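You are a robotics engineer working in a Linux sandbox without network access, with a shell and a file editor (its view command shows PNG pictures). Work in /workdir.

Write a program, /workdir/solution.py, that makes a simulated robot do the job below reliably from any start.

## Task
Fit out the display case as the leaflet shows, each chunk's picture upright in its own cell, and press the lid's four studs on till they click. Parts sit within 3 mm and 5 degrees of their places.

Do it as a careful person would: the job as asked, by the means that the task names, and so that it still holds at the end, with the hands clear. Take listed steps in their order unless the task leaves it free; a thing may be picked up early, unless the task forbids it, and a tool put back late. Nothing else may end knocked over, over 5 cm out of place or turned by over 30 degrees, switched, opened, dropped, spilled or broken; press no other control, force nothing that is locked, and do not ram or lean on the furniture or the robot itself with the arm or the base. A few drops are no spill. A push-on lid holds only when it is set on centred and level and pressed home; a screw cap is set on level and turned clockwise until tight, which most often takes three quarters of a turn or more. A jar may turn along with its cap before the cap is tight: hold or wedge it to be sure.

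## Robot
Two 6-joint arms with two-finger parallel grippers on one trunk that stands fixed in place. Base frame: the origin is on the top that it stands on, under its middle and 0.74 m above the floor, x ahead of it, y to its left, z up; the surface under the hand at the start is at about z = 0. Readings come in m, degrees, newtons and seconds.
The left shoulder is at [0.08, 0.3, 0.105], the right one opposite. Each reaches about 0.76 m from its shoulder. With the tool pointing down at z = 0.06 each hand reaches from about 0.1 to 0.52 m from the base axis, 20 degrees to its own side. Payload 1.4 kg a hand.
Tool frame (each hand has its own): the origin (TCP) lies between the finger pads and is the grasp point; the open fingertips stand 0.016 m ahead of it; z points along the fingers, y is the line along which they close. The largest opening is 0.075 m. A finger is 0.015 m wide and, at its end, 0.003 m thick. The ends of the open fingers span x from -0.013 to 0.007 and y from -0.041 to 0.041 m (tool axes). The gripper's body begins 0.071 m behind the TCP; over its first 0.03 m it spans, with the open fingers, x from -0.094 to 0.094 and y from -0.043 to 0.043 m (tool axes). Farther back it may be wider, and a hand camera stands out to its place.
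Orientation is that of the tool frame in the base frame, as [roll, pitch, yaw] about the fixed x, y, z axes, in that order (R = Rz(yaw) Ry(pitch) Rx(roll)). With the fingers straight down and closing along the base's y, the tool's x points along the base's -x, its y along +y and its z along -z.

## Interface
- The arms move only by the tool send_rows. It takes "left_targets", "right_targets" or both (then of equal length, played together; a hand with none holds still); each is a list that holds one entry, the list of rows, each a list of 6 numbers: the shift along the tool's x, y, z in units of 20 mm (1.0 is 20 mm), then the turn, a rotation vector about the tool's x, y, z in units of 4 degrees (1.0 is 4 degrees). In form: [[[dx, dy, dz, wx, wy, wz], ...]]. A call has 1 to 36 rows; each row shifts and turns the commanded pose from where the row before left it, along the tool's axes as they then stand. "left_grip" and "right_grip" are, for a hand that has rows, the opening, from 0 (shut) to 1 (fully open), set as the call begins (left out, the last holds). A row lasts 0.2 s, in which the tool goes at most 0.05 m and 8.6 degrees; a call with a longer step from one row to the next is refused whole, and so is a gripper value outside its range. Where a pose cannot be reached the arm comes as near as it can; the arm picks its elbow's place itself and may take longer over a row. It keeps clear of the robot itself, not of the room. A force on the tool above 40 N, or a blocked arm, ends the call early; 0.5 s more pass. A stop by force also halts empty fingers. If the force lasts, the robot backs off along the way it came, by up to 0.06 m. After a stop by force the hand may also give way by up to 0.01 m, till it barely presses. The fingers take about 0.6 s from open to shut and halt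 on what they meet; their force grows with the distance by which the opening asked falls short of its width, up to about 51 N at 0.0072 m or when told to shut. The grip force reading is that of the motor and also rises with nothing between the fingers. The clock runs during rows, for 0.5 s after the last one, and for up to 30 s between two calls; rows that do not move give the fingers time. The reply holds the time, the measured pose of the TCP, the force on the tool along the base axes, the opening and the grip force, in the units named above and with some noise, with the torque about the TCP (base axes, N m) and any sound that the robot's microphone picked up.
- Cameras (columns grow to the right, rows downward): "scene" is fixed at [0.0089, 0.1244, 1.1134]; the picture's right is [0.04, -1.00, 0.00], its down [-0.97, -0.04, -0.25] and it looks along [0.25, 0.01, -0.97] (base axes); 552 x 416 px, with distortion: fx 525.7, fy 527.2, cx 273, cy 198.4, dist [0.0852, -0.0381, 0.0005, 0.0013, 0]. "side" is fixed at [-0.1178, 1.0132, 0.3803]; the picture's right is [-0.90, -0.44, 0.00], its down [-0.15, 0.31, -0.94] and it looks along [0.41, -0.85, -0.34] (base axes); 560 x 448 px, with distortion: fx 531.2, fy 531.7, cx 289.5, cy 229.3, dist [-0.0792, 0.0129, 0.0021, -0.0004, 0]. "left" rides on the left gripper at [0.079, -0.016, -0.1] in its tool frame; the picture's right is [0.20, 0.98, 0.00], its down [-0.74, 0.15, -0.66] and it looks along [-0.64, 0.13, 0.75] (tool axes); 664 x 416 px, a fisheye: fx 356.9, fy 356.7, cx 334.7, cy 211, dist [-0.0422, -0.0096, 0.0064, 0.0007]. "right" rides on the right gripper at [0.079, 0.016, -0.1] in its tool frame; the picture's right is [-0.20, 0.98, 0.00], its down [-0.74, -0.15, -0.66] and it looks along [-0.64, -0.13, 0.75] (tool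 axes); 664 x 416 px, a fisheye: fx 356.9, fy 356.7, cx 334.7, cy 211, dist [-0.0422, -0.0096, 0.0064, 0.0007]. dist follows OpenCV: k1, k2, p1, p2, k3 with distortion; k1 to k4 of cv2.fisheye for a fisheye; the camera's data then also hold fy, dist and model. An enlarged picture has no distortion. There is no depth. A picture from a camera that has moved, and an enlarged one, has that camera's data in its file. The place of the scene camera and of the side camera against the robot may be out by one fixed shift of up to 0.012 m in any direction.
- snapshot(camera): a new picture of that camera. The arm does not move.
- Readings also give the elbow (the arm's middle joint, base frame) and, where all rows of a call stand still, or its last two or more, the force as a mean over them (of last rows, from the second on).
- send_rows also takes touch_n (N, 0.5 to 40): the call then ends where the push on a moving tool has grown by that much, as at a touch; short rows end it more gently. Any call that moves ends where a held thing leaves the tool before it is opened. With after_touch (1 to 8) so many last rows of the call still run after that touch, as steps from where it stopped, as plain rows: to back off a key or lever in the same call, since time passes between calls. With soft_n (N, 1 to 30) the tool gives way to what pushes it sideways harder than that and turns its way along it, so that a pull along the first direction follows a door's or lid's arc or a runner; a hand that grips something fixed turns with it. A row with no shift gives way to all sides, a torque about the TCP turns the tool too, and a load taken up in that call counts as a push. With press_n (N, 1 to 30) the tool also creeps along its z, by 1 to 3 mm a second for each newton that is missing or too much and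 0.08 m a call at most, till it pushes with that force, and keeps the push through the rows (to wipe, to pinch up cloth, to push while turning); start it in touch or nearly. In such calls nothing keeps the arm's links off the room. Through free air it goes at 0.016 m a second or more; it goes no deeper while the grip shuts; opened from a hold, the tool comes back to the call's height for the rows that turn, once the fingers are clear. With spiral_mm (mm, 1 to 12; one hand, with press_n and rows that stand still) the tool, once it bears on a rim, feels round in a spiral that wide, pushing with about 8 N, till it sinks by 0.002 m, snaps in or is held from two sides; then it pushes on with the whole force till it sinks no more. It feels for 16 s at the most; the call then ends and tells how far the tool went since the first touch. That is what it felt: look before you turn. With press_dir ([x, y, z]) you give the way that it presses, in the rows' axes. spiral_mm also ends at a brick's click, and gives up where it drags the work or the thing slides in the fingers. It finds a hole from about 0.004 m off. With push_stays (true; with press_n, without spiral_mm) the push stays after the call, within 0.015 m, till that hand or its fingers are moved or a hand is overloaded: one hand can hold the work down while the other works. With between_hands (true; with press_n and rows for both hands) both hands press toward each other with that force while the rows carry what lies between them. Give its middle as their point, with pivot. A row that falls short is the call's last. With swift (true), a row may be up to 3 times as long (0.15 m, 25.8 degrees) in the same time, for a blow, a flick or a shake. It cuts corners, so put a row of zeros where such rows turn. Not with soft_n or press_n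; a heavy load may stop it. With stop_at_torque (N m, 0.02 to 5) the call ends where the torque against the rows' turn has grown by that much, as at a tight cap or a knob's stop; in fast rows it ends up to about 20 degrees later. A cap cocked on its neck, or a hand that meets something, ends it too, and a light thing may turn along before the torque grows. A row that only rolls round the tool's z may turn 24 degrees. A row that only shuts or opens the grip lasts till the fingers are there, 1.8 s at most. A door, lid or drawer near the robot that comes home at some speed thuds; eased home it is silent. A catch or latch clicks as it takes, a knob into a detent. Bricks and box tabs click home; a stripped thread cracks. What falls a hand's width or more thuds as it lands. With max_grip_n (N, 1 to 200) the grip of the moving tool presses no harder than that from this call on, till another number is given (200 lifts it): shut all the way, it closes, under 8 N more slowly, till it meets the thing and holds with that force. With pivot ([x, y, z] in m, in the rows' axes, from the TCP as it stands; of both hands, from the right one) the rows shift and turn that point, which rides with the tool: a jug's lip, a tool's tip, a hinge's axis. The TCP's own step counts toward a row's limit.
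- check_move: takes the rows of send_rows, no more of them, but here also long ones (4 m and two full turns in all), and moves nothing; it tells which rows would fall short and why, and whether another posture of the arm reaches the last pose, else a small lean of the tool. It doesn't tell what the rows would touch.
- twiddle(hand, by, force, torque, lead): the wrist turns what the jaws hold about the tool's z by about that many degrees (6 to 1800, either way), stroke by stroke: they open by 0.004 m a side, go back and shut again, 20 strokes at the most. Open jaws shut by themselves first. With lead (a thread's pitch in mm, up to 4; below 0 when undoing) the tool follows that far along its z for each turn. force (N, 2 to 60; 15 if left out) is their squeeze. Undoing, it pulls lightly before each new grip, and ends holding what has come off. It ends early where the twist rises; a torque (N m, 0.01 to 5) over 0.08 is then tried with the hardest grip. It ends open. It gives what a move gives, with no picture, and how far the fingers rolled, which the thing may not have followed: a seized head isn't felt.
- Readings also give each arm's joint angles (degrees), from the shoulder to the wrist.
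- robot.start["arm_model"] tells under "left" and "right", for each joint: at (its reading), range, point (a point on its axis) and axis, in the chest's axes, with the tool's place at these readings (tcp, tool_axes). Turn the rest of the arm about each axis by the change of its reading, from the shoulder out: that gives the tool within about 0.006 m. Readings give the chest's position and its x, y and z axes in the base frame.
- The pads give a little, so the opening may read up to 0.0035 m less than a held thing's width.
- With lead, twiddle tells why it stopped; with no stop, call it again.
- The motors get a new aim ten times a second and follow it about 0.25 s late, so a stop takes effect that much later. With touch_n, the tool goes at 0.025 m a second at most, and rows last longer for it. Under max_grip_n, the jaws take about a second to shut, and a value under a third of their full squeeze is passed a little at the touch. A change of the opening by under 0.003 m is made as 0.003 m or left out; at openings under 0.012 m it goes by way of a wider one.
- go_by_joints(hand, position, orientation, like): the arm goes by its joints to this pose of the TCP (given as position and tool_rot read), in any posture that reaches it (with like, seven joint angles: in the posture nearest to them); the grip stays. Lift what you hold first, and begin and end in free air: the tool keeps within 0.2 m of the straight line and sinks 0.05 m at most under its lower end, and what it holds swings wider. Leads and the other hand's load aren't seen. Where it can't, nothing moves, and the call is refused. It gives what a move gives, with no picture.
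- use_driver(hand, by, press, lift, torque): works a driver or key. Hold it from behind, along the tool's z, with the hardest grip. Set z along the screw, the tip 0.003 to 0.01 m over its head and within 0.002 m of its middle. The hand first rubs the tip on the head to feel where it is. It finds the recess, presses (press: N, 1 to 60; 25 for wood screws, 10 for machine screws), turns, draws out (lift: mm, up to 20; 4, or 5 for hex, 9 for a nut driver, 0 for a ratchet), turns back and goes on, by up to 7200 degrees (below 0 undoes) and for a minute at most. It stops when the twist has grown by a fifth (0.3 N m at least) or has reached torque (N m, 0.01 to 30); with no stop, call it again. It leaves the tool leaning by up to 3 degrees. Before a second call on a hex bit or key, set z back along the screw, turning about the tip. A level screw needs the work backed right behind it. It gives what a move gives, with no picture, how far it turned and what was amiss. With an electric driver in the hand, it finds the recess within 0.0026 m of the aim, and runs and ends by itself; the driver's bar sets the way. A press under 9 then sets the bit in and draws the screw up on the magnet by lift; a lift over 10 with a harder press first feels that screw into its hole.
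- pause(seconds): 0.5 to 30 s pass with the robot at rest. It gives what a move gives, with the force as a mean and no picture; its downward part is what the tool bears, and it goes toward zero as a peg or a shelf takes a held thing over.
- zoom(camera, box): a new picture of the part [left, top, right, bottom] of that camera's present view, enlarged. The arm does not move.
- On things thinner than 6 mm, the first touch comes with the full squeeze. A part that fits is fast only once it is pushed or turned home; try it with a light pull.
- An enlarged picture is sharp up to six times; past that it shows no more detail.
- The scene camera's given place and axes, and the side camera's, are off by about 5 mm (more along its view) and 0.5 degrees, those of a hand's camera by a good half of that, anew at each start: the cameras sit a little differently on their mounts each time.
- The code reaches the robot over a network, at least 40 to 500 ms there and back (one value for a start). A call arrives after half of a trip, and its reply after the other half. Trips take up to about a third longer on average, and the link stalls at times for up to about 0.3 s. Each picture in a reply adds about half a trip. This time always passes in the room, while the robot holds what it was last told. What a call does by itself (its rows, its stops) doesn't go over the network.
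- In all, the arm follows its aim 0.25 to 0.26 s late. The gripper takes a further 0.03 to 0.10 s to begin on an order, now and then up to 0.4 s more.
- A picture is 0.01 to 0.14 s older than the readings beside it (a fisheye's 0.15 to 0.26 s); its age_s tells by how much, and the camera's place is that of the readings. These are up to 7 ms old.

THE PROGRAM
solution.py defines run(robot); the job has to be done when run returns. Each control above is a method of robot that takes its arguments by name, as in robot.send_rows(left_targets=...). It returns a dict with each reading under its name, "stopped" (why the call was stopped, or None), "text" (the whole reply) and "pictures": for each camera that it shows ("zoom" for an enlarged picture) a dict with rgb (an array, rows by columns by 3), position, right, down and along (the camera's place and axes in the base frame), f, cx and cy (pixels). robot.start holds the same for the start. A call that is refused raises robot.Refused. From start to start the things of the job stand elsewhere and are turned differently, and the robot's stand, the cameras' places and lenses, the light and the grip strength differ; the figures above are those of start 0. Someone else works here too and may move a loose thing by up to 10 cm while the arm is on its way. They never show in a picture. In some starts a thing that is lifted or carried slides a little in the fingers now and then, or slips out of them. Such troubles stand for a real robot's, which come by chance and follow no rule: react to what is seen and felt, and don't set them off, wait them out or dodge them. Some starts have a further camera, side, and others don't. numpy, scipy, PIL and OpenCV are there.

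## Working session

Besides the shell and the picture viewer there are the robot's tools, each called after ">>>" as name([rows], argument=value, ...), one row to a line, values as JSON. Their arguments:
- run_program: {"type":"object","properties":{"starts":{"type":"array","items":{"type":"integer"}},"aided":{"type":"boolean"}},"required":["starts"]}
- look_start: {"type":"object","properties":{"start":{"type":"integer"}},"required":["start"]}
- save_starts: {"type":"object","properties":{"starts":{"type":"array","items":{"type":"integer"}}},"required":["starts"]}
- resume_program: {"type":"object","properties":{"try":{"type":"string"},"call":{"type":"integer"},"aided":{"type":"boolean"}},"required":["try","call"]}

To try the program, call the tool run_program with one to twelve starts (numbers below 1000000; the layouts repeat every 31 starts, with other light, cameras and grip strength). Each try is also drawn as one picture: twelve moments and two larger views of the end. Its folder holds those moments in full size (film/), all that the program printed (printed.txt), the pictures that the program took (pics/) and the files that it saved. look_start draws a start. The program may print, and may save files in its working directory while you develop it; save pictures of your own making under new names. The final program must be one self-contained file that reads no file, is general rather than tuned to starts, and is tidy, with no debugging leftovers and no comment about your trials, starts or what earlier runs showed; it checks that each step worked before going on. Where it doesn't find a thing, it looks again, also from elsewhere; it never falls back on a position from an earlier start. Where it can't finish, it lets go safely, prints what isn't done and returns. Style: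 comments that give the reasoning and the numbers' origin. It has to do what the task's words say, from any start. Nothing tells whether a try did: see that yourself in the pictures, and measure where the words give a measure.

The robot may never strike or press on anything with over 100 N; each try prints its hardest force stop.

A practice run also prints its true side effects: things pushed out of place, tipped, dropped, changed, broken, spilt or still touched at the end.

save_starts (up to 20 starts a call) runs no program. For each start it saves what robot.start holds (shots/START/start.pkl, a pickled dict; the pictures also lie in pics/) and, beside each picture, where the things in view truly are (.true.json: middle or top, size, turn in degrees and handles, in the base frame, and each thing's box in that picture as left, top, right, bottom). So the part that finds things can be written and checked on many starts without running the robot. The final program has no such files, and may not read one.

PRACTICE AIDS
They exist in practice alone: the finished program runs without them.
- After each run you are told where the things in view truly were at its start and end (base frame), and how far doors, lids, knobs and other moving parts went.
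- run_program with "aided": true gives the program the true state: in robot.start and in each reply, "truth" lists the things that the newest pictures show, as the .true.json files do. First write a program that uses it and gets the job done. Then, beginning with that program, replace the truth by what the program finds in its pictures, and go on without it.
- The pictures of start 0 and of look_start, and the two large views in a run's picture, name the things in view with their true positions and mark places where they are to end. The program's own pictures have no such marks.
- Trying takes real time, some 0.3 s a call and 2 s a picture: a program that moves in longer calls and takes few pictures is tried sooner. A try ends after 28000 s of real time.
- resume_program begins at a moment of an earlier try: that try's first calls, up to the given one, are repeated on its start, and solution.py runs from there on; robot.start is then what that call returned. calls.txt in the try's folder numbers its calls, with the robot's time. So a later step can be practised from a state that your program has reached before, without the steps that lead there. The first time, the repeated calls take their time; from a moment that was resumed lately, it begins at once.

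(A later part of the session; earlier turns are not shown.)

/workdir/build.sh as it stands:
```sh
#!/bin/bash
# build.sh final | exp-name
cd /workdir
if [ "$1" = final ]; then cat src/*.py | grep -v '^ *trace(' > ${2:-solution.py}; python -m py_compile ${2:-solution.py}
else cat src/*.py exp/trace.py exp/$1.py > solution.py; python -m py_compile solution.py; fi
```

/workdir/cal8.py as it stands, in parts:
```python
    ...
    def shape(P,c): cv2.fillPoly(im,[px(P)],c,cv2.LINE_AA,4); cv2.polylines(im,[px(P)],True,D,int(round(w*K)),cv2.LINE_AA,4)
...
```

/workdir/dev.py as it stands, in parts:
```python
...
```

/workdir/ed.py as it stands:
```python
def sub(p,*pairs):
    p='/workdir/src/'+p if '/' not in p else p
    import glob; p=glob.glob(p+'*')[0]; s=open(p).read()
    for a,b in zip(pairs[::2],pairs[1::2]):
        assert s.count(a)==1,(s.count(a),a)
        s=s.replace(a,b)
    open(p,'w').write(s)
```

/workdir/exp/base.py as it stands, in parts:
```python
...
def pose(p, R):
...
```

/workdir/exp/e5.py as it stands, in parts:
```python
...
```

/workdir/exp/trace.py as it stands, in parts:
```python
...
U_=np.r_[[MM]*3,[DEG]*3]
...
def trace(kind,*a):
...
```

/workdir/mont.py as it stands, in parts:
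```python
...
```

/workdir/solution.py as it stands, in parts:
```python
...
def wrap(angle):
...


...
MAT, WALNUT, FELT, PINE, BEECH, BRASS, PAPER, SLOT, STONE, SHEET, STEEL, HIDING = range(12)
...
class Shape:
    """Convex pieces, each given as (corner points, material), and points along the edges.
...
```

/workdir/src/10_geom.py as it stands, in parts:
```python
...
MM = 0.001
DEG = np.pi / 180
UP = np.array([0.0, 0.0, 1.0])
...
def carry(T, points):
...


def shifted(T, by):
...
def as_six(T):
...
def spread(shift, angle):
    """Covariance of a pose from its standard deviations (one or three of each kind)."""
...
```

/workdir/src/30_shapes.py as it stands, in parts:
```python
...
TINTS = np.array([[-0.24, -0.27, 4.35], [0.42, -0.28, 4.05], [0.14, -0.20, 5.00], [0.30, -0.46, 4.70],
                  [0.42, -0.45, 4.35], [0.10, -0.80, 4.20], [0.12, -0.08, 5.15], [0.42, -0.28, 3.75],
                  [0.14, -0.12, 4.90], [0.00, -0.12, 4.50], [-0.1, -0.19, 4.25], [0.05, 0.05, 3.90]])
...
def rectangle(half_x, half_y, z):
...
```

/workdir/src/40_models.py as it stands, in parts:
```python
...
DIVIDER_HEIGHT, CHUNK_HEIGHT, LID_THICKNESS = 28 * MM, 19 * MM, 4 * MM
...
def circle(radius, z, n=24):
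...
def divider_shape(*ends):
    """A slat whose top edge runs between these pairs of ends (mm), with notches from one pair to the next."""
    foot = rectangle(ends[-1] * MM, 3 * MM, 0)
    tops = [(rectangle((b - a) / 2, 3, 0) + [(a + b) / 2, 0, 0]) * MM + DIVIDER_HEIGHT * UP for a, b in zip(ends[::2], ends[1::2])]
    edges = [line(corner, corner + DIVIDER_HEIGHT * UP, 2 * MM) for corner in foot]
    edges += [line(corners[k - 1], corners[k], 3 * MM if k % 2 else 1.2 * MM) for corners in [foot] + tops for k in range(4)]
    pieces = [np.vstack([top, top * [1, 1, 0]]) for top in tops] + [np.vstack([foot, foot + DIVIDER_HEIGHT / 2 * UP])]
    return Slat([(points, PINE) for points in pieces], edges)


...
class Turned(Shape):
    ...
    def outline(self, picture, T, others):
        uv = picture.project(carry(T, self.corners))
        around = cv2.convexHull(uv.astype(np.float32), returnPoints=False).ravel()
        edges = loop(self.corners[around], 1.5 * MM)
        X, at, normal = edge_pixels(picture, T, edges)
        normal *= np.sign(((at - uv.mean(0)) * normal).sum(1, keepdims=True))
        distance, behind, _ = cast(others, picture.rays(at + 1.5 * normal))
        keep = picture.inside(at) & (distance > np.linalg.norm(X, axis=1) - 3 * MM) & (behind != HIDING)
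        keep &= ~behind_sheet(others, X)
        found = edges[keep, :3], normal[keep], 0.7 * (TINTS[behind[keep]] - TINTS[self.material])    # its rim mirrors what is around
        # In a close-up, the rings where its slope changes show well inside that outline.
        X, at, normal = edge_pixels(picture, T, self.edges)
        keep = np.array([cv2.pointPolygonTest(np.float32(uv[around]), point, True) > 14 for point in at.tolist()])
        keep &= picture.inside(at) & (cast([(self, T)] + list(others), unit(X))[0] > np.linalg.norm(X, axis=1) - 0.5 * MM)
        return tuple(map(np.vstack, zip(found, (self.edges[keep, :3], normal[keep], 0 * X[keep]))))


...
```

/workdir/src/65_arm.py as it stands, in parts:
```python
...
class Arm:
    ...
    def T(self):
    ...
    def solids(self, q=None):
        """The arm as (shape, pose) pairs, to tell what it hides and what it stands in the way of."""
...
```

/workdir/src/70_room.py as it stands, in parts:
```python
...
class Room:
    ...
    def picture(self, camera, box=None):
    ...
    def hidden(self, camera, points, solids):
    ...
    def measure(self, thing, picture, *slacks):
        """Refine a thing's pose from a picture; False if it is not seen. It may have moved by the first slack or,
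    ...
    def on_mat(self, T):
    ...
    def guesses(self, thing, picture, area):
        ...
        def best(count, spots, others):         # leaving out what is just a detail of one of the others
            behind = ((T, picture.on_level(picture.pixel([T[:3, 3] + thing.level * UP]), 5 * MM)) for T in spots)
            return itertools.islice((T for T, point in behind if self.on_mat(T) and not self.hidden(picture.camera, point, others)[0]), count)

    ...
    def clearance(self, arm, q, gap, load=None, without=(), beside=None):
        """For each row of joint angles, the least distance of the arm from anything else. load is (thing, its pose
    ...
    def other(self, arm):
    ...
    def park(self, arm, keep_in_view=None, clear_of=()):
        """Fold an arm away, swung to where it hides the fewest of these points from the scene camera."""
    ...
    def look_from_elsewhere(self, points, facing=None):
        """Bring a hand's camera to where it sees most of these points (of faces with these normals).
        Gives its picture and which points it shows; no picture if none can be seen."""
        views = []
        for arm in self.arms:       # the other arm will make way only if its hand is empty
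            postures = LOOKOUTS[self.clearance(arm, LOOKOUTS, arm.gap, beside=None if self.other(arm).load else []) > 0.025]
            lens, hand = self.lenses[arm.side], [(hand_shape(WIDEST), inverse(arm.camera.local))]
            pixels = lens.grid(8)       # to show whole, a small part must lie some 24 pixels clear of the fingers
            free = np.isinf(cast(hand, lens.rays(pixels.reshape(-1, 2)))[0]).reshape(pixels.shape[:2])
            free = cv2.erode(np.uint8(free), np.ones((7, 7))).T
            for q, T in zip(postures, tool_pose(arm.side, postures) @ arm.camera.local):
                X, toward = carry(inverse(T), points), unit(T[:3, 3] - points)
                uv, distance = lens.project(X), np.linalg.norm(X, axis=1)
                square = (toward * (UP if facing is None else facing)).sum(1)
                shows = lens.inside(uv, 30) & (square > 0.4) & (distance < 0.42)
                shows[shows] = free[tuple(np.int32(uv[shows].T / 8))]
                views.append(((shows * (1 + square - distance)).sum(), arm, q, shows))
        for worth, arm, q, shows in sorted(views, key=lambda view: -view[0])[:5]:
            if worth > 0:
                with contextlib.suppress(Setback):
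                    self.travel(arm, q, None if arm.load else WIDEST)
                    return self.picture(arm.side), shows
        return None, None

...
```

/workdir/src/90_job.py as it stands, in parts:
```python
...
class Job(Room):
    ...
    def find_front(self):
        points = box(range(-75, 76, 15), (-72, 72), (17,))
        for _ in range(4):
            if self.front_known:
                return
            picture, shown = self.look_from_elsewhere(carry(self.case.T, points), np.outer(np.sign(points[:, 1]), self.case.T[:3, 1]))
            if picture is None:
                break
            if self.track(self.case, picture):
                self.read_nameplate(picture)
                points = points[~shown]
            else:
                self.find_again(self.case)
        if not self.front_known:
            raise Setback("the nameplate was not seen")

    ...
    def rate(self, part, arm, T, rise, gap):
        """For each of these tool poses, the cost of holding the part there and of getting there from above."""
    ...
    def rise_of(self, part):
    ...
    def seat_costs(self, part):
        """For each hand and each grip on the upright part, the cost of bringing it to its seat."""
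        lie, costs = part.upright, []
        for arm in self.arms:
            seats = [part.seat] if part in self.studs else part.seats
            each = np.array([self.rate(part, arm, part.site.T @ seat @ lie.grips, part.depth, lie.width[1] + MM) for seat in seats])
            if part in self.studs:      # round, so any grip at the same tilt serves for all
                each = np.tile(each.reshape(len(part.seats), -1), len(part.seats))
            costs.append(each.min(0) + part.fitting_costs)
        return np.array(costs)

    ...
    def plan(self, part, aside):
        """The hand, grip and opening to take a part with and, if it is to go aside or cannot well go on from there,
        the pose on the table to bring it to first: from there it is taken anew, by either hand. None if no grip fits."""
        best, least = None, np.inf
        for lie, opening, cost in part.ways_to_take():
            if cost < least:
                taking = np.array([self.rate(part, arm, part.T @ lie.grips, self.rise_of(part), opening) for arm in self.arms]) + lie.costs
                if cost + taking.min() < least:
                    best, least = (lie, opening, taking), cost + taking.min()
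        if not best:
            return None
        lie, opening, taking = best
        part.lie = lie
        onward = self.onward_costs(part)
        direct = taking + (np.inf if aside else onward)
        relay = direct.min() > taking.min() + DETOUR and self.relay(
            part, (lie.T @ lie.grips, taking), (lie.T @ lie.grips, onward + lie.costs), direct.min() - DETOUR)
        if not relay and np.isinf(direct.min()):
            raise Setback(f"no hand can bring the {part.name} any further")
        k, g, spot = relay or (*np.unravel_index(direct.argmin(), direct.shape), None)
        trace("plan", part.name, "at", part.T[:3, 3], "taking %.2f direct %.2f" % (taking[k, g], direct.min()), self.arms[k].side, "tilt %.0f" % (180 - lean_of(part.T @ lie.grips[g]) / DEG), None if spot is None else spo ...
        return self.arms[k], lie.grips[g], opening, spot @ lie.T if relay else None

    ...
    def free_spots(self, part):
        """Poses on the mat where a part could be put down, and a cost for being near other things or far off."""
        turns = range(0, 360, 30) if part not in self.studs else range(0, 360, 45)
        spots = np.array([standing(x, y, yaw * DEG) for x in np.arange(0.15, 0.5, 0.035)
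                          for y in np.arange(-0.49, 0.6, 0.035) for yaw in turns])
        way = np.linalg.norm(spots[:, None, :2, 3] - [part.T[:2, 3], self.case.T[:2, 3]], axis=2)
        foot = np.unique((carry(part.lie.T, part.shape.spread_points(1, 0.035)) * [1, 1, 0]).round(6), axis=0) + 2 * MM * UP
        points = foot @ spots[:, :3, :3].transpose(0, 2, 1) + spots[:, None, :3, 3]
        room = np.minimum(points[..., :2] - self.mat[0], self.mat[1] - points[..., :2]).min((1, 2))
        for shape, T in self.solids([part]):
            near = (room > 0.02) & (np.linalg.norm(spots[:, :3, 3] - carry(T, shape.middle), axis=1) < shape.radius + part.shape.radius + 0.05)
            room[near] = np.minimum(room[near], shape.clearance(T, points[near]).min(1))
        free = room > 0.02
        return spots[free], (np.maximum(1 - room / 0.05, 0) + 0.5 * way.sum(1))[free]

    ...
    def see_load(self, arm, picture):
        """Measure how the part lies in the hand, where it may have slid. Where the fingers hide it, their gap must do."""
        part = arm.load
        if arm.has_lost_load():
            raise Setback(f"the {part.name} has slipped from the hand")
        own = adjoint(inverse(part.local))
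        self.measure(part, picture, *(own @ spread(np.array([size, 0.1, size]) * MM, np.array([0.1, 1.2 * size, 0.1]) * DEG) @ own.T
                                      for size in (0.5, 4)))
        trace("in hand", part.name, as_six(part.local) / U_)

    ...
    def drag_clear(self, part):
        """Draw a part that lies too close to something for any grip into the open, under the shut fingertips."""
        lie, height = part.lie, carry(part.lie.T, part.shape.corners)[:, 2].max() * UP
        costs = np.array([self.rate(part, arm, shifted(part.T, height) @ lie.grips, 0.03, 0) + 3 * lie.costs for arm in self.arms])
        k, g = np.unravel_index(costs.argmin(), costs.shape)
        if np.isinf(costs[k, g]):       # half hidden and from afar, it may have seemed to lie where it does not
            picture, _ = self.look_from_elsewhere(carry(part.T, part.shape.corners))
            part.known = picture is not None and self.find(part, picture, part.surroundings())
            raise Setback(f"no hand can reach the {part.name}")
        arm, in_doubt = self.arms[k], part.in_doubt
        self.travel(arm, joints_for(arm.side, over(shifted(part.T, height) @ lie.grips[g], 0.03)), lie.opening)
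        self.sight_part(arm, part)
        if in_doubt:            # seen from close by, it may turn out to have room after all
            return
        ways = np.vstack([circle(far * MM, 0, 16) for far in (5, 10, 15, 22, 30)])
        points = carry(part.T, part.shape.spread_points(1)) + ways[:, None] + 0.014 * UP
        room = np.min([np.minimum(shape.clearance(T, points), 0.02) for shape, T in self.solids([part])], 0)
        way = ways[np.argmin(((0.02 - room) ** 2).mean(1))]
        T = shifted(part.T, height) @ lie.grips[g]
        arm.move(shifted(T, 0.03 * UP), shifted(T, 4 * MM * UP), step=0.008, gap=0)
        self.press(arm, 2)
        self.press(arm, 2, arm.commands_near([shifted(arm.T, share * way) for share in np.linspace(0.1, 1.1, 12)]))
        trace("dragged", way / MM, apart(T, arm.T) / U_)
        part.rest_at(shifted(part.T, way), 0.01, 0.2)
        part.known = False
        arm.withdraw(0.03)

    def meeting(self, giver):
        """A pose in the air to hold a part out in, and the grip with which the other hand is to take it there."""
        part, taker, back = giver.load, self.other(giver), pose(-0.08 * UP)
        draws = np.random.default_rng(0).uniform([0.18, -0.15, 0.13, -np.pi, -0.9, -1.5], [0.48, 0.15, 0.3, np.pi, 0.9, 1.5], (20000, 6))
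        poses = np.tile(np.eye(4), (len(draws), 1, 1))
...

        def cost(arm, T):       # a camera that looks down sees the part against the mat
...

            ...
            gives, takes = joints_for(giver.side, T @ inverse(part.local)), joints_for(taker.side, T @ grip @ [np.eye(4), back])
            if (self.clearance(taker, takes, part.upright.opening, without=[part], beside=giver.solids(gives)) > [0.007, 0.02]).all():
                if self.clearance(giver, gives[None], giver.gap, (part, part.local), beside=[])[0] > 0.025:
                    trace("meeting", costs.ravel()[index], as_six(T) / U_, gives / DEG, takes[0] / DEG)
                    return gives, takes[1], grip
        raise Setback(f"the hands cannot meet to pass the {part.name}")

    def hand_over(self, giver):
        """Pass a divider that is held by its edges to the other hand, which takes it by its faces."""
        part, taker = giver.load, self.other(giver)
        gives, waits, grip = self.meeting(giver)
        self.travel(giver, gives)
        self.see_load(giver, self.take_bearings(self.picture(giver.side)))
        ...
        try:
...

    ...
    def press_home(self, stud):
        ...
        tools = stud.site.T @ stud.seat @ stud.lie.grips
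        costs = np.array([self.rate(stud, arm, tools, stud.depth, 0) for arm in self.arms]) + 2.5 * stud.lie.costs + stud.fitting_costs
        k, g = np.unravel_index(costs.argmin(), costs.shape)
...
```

```bash
cd /workdir && export PYTHONPATH=.:$PYTHONPATH && grep -n -A3 "def wrap" src/10*; grep -n "wrap(" exp/trace.py exp/e5.py | cut -c1-80; sed -n 27,32p src/40_models.py; python - <<'E'
from ed import sub
sub('40',"    tops = [(rectangle((b - a) / 2, 3, 0) + [(a + b) / 2, 0, 0]) * MM + DIVIDER_HEIGHT * UP for a, b in zip(ends[::2], ends[1::2])]",
"    tops = [(rectangle((b - a) / 2, 3, 0) + [(a + b) / 2, 0, 0]) * MM + DIVIDER_HEIGHT * UP\n            for a, b in zip(ends[::2], ends[1::2])]",
"        found = edges[keep, :3], normal[keep], 0.7 * (TINTS[behind[keep]] - TINTS[self.material])    # its rim mirrors what is around",
"        step = 0.7 * (TINTS[behind[keep]] - TINTS[self.material])       # its rim mirrors what is around\n        found = edges[keep, :3], normal[keep], step")
sub('70',"            return itertools.islice((T for T, point in behind if self.on_mat(T) and not self.hidden(picture.camera, point, others)[0]), count)",
"            own = (T for T, point in behind if self.on_mat(T) and not self.hidden(picture.camera, point, others)[0])\n            return itertools.islice(own, count)")
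sub('90',"            picture, shown = self.look_from_elsewhere(carry(self.case.T, points), np.outer(np.sign(points[:, 1]), self.case.T[:3, 1]))",
"            facing = np.outer(np.sign(points[:, 1]), self.case.T[:3, 1])\n            picture, shown = self.look_from_elsewhere(carry(self.case.T, points), facing)",
"""        for arm in self.arms:
            if not arm.load:
                self.park(arm, np.vstack([circle(share * (0.15 + thing.reach), 0) for share in (0.1, 0.25, 0.4, 0.6, 1)]) + thing.T[:3, 3])""",
"""        around = np.vstack([circle(share * (0.15 + thing.reach), 0) for share in (0.1, 0.25, 0.4, 0.6, 1)])
        for arm in self.arms:
            if not arm.load:
                self.park(arm, thing.T[:3, 3] + around)""",
"            each = np.array([self.rate(part, arm, part.site.T @ seat @ lie.grips, part.depth, lie.width[1] + MM) for seat in seats])",
"            each = np.array([self.rate(part, arm, part.site.T @ seat @ lie.grips, part.depth, lie.width[1] + MM)\n                             for seat in seats])",
"                taking = np.array([self.rate(part, arm, part.T @ lie.grips, self.rise_of(part), opening) for arm in self.arms]) + lie.costs",
"                taking = lie.costs + [self.rate(part, arm, part.T @ lie.grips, self.rise_of(part), opening) for arm in self.arms]",
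"            near = (room > 0.02) & (np.linalg.norm(spots[:, :3, 3] - carry(T, shape.middle), axis=1) < shape.radius + part.shape.radius + 0.05)",
"            distance = np.linalg.norm(spots[:, :3, 3] - carry(T, shape.middle), axis=1)\n            near = (room > 0.02) & (distance < shape.radius + part.shape.radius + 0.05)",
"""        self.measure(part, picture, *(own @ spread(np.array([size, 0.1, size]) * MM, np.array([0.1, 1.2 * size, 0.1]) * DEG) @ own.T
                                      for size in (0.5, 4)))""",
"""        slides = (spread(np.array([size, 0.1, size]) * MM, np.array([0.1, 1.2 * size, 0.1]) * DEG) for size in (0.5, 4))
        self.measure(part, picture, *(own @ slide @ own.T for slide in slides))""",
"""        costs = np.array([self.rate(part, arm, shifted(part.T, height) @ lie.grips, 0.03, 0) + 3 * lie.costs for arm in self.arms])""",
"""        costs = 3 * lie.costs + [self.rate(part, arm, shifted(part.T, height) @ lie.grips, 0.03, 0) for arm in self.arms]""",
"""        draws = np.random.default_rng(0).uniform([0.18, -0.15, 0.13, -np.pi, -0.9, -1.5], [0.48, 0.15, 0.3, np.pi, 0.9, 1.5], (20000, 6))""",
"""        bounds = [0.18, -0.15, 0.13, -np.pi, -0.9, -1.5], [0.48, 0.15, 0.3, np.pi, 0.9, 1.5]     # where both hands reach
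        draws = np.random.default_rng(0).uniform(*bounds, (20000, 6))""",
"""            if (self.clearance(taker, takes, part.upright.opening, without=[part], beside=giver.solids(gives)) > [0.007, 0.02]).all():
                if self.clearance(giver, gives[None], giver.gap, (part, part.local), beside=[])[0] > 0.025:
                    trace("meeting", costs.ravel()[index], as_six(T) / U_, gives / DEG, takes[0] / DEG)
                    return gives, takes[1], grip""",
"""            near, far = self.clearance(taker, takes, part.upright.opening, without=[part], beside=giver.solids(gives))
            if near > 0.007 and far > 0.02 and self.clearance(giver, gives[None], giver.gap, load, beside=[])[0] > 0.025:
                trace("meeting", costs.ravel()[index], as_six(T) / U_, gives / DEG, takes[0] / DEG)
                return gives, takes[1], grip""",
"""        part, taker, back = giver.load, self.other(giver), pose(-0.08 * UP)
""","""        part, taker = giver.load, self.other(giver)
        load, back = (part, part.local), pose(-0.08 * UP)
""",
"""        costs = np.array([self.rate(stud, arm, tools, stud.depth, 0) for arm in self.arms]) + 2.5 * stud.lie.costs + stud.fitting_costs""",
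"""        costs = 2.5 * stud.lie.costs + stud.fitting_costs + [self.rate(stud, arm, tools, stud.depth, 0) for arm in self.arms]""")
E
sed -n 76,200p src/65_arm.py
```

```text
48:def wrap(angle):
49-    return (angle + np.pi) % (2 * np.pi) - np.pi
50-
51-

def with_dividers(pieces, edges, dividers):
    """One shape of these pieces and edges and of the dividers, as (shape, seat) pairs, that stand in them."""
    return Shape(pieces + [(carry(seat, shape.corners), PINE) for shape, seat in dividers],
                 edges + [np.c_[carry(seat, shape.edges[:, :3]), shape.edges[:, 3:] @ seat[:3, :3].T] for shape, seat in dividers])

    def T(self):
        return tool_pose(self.side, self.joints)

    def locate(self):
        q = self.joints
        T = tool_pose(self.side, q)
        each = (levers(self.side, q) @ adjoint(pose(R=T[:3, :3]))).T
        J = np.zeros((6, len(self.belief.cov)))
        J[:, self.span] = np.c_[each, each * self.loads(self.q), each]
        return T, J

    def correct(self, change):
        self.error += change.reshape(3, 6)

    def strain(self, T):
        """How near to its limits the arm is at these poses; infinite where it cannot get there."""
        q = joints_for(self.side, T) - self.error[0]
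        spare = np.minimum(q - LOWEST, HIGHEST - q).min(-1)
        slack = (UPPER_ARM + FOREARM) * (1 - np.cos((q[..., 2] - FOREARM_BEND) / 2))
        cost = (np.maximum([1.2 - spare / (9 * DEG), 3 - spare / DEG, 2 - slack / 0.016], 0) ** 2).sum(0)
        for posture in self.shunned:
            cost = cost + 6 * np.exp(-np.abs(q + self.error[0] - posture).max(-1) / (5 * DEG))
        return np.where((spare > 0) & (slack > 3 * MM), cost, np.inf)

    def allows(self, *poses):
        """Ask if the robot would go to those of these poses that lie near its own body, from which it keeps
        further than I do. Shun any that it would not."""
        for T in poses:
            if min(length(T[:2, 3] - place[:2]) for place in [*BASES.values(), 0 * UP]) > 0.19:
                continue
            q = joints_for(self.side, T)
            row = as_six(inverse(self.command) @ self.commands_for([q])[0]) / self.ROW
            if "no clear posture" in self.robot.check_move(**{self.side + "_targets": [[row.tolist()]]})["text"]:
                trace("refused", self.side, q / DEG)
                self.shunned.append(q)
                return False
        return True

    def solids(self, q=None):
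        """The arm as (shape, pose) pairs, to tell what it hides and what it stands in the way of."""
        q = self.joints if q is None else q
        cube = block((-1, 1), (-1, 1), (-1, 1)) @ about(2, -q[0])
        lumps = [centre + cube * radius for centre, radius in zip(*limb_balls(self.side, q))]
        limbs = [[BASES[self.side] + 0.04 * cube, lumps[3]], lumps[4:8], lumps[7:]]
        return [(Shape([(np.vstack(limb), HIDING) for limb in limbs]), np.eye(4)),
                (hand_shape(round(self.gap, 3)), tool_pose(self.side, q))]

    def send(self, commands, gap=None, **options):
        """Run through these commanded poses, one row each. Tells why the robot stopped early, if it did."""
        if gap is not None:
            options[self.side + "_grip"] = float(np.clip(gap / WIDEST, 0, 1))
        for first in range(0, len(commands), 36):
            poses = [self.command, *commands[first:first + 36]]
            rows = [(as_six(inverse(A) @ B) / self.ROW).tolist() for A, B in zip(poses, poses[1:])]
            reply = self.robot.send_rows(**{self.side + "_targets": [rows]}, **options)
            self.take(reply)
            self.command = poses[-1]
            trace("send", self.side, len(rows), options, reply)
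            if reply["stopped"] or "press_n" in options:
                self.command = self.reading
                return reply["stopped"]
        return None

    def commands_for(self, path):
        return tool_pose(self.side, np.array([q - self.misreading(q) for q in path]))

    def commands_near(self, poses):
        """Commands for true poses close by, which keep the strain that the joints are under now."""
        here, *commands = self.commands_for(joints_for(self.side, np.array([self.T, *poses]), beyond=1.0))
        return [advanced(T, apart(here, self.command)) for T in commands]

    def commands_along(self, path, step, rest=2):
        """Rows along a fine path of true joint angles, easing in and out, with some still rows at the end."""
        poses = self.commands_for(path)
        lag = apart(poses[0], self.command)
        changes = np.array([apart(A, B) for A, B in zip(poses, poses[1:])])
        effort = np.maximum(np.linalg.norm(changes[:, :3], axis=1) / step, np.linalg.norm(changes[:, 3:], axis=1) / (7 * DEG))
        effort = np.r_[0, np.cumsum(effort + 1e-9)]
        count = int(effort[-1] + 2.0)
        pace = np.minimum(np.minimum(np.arange(count) + 1, count - np.arange(count)), 2.5)
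        commands = []
        for done in np.cumsum(pace) / pace.sum():
            at = np.interp(done * effort[-1], effort, np.arange(len(poses)))
            k = min(int(at), len(changes) - 1)
            commands.append(advanced(poses[k], (at - k) * changes[k] + (1 - done) * lag))
        return commands + commands[-1:] * rest

    def straight(self, *goals):
        """Joint angles along straight lines of the tool through these poses."""
        corners = [self.T, *goals]
        poses = [advanced(A, share * apart(A, B)) for A, B in zip(corners, goals) for share in np.linspace(0, 1, 6)]
        if np.isnan(joints_for(self.side, goals[-1])).any():
            raise Setback("out of reach")
        return joints_for(self.side, np.array(poses), beyond=1.0)

    def follow(self, path, step=0.04, gap=None, free=True):
        """Go along a path that should meet nothing; free: it ends touching nothing, too."""
        stopped = self.send(self.commands_along(path, step), gap)
        short = length(apart(self.reading, self.command)[:3])
        if free or short > 0.02:
            self.command = self.reading         # from here on, steps count from where the arm came to rest
        if stopped or short > 0.02:
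            self.shunned.append(path[-1])
            raise Setback(f"the {self.side} arm was held up")

    def move(self, *goals, step=0.015, gap=None, free=True):
        self.follow(self.straight(*goals), step, gap, free)

    def withdraw(self, rise):
        """Go straight up and then back along the tool; near the arm's limits, a little inward or outward too."""
        inward = unit((BASES[self.side] - self.T[:3, 3]) * [1, 1, 0])
        aside = np.array([0, 0.015, -0.015, 0.03, -0.03, 0.05])
        goals = np.array([shifted(over(self.T, rise), far * inward) for far in aside])
        self.move(shifted(self.T, rise * UP), goals[np.argmin(self.strain(goals) + 300 * np.abs(aside))], step=0.012)

    def settle(self, goal, gap=None):
        """Go to a nearby pose exactly. Friction leaves a joint up to a third of a degree off its
        command; a shiver that dies away brings it to the middle of that band."""
        commands = self.commands_along(self.straight(goal), 0.015, rest=0)
        q = joints_for(self.side, commands[-1])
        swing = np.linspace(0.6, 0.1, 10) * (-1) ** np.arange(10) * DEG
        shiver = tool_pose(self.side, q + np.outer(swing, [1, 0.7, -1, 1, 1, 1]))
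        if self.send(commands + list(shiver) + commands[-1:] * 2, gap):
            raise Setback(f"the {self.side} arm was held up")
        self.command = self.reading
```

```bash
cd /workdir && export PYTHONPATH=.:$PYTHONPATH && python - <<'E'
from ed import sub
sub('10','''def wrap(angle):
    return (angle + np.pi) % (2 * np.pi) - np.pi


''','')
sub('40','''    return Shape(pieces + [(carry(seat, shape.corners), PINE) for shape, seat in dividers],
                 edges + [np.c_[carry(seat, shape.edges[:, :3]), shape.edges[:, 3:] @ seat[:3, :3].T] for shape, seat in dividers])
''','''    for shape, seat in dividers:
        pieces = pieces + [(carry(seat, shape.corners), PINE)]
        edges = edges + [np.c_[carry(seat, shape.edges[:, :3]), shape.edges[:, 3:] @ seat[:3, :3].T]]
    return Shape(pieces, edges)
''')
E
echo "
def wrap(a): return (a+np.pi)%(2*np.pi)-np.pi" >> dev.py; grep -h "Error" runs/0[3-6]*/log.txt runs/0[3-6]*/printed.txt | grep -v Timeout | sort | uniq -c | cut -c1-200; grep -l "Error" runs/0[3-6]*/log.txt | tr '\n' ' '; ./build.sh final; grep -n -i "#.*\(start [0-9]\|trial\|earlier run\|tried\|practice\|truth\|observed\|debug\)" solution.py; python -c "import solution"
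```

```text
      4 AttributeError: 'NoneType' object has no attribute 'seats'
      1 IndexError: list index out of range
runs/030_start22/log.txt runs/030_start6/log.txt runs/030_start7/log.txt runs/030_start9/log.txt runs/034_start64/log.txt runs/034_start71/log.txt runs/067_start152/log.txt 1685:        paths, untried = {0: ends[:0]}, np.full(legs.shape, np.inf)     # untried: the length of the path that a leg would end
```

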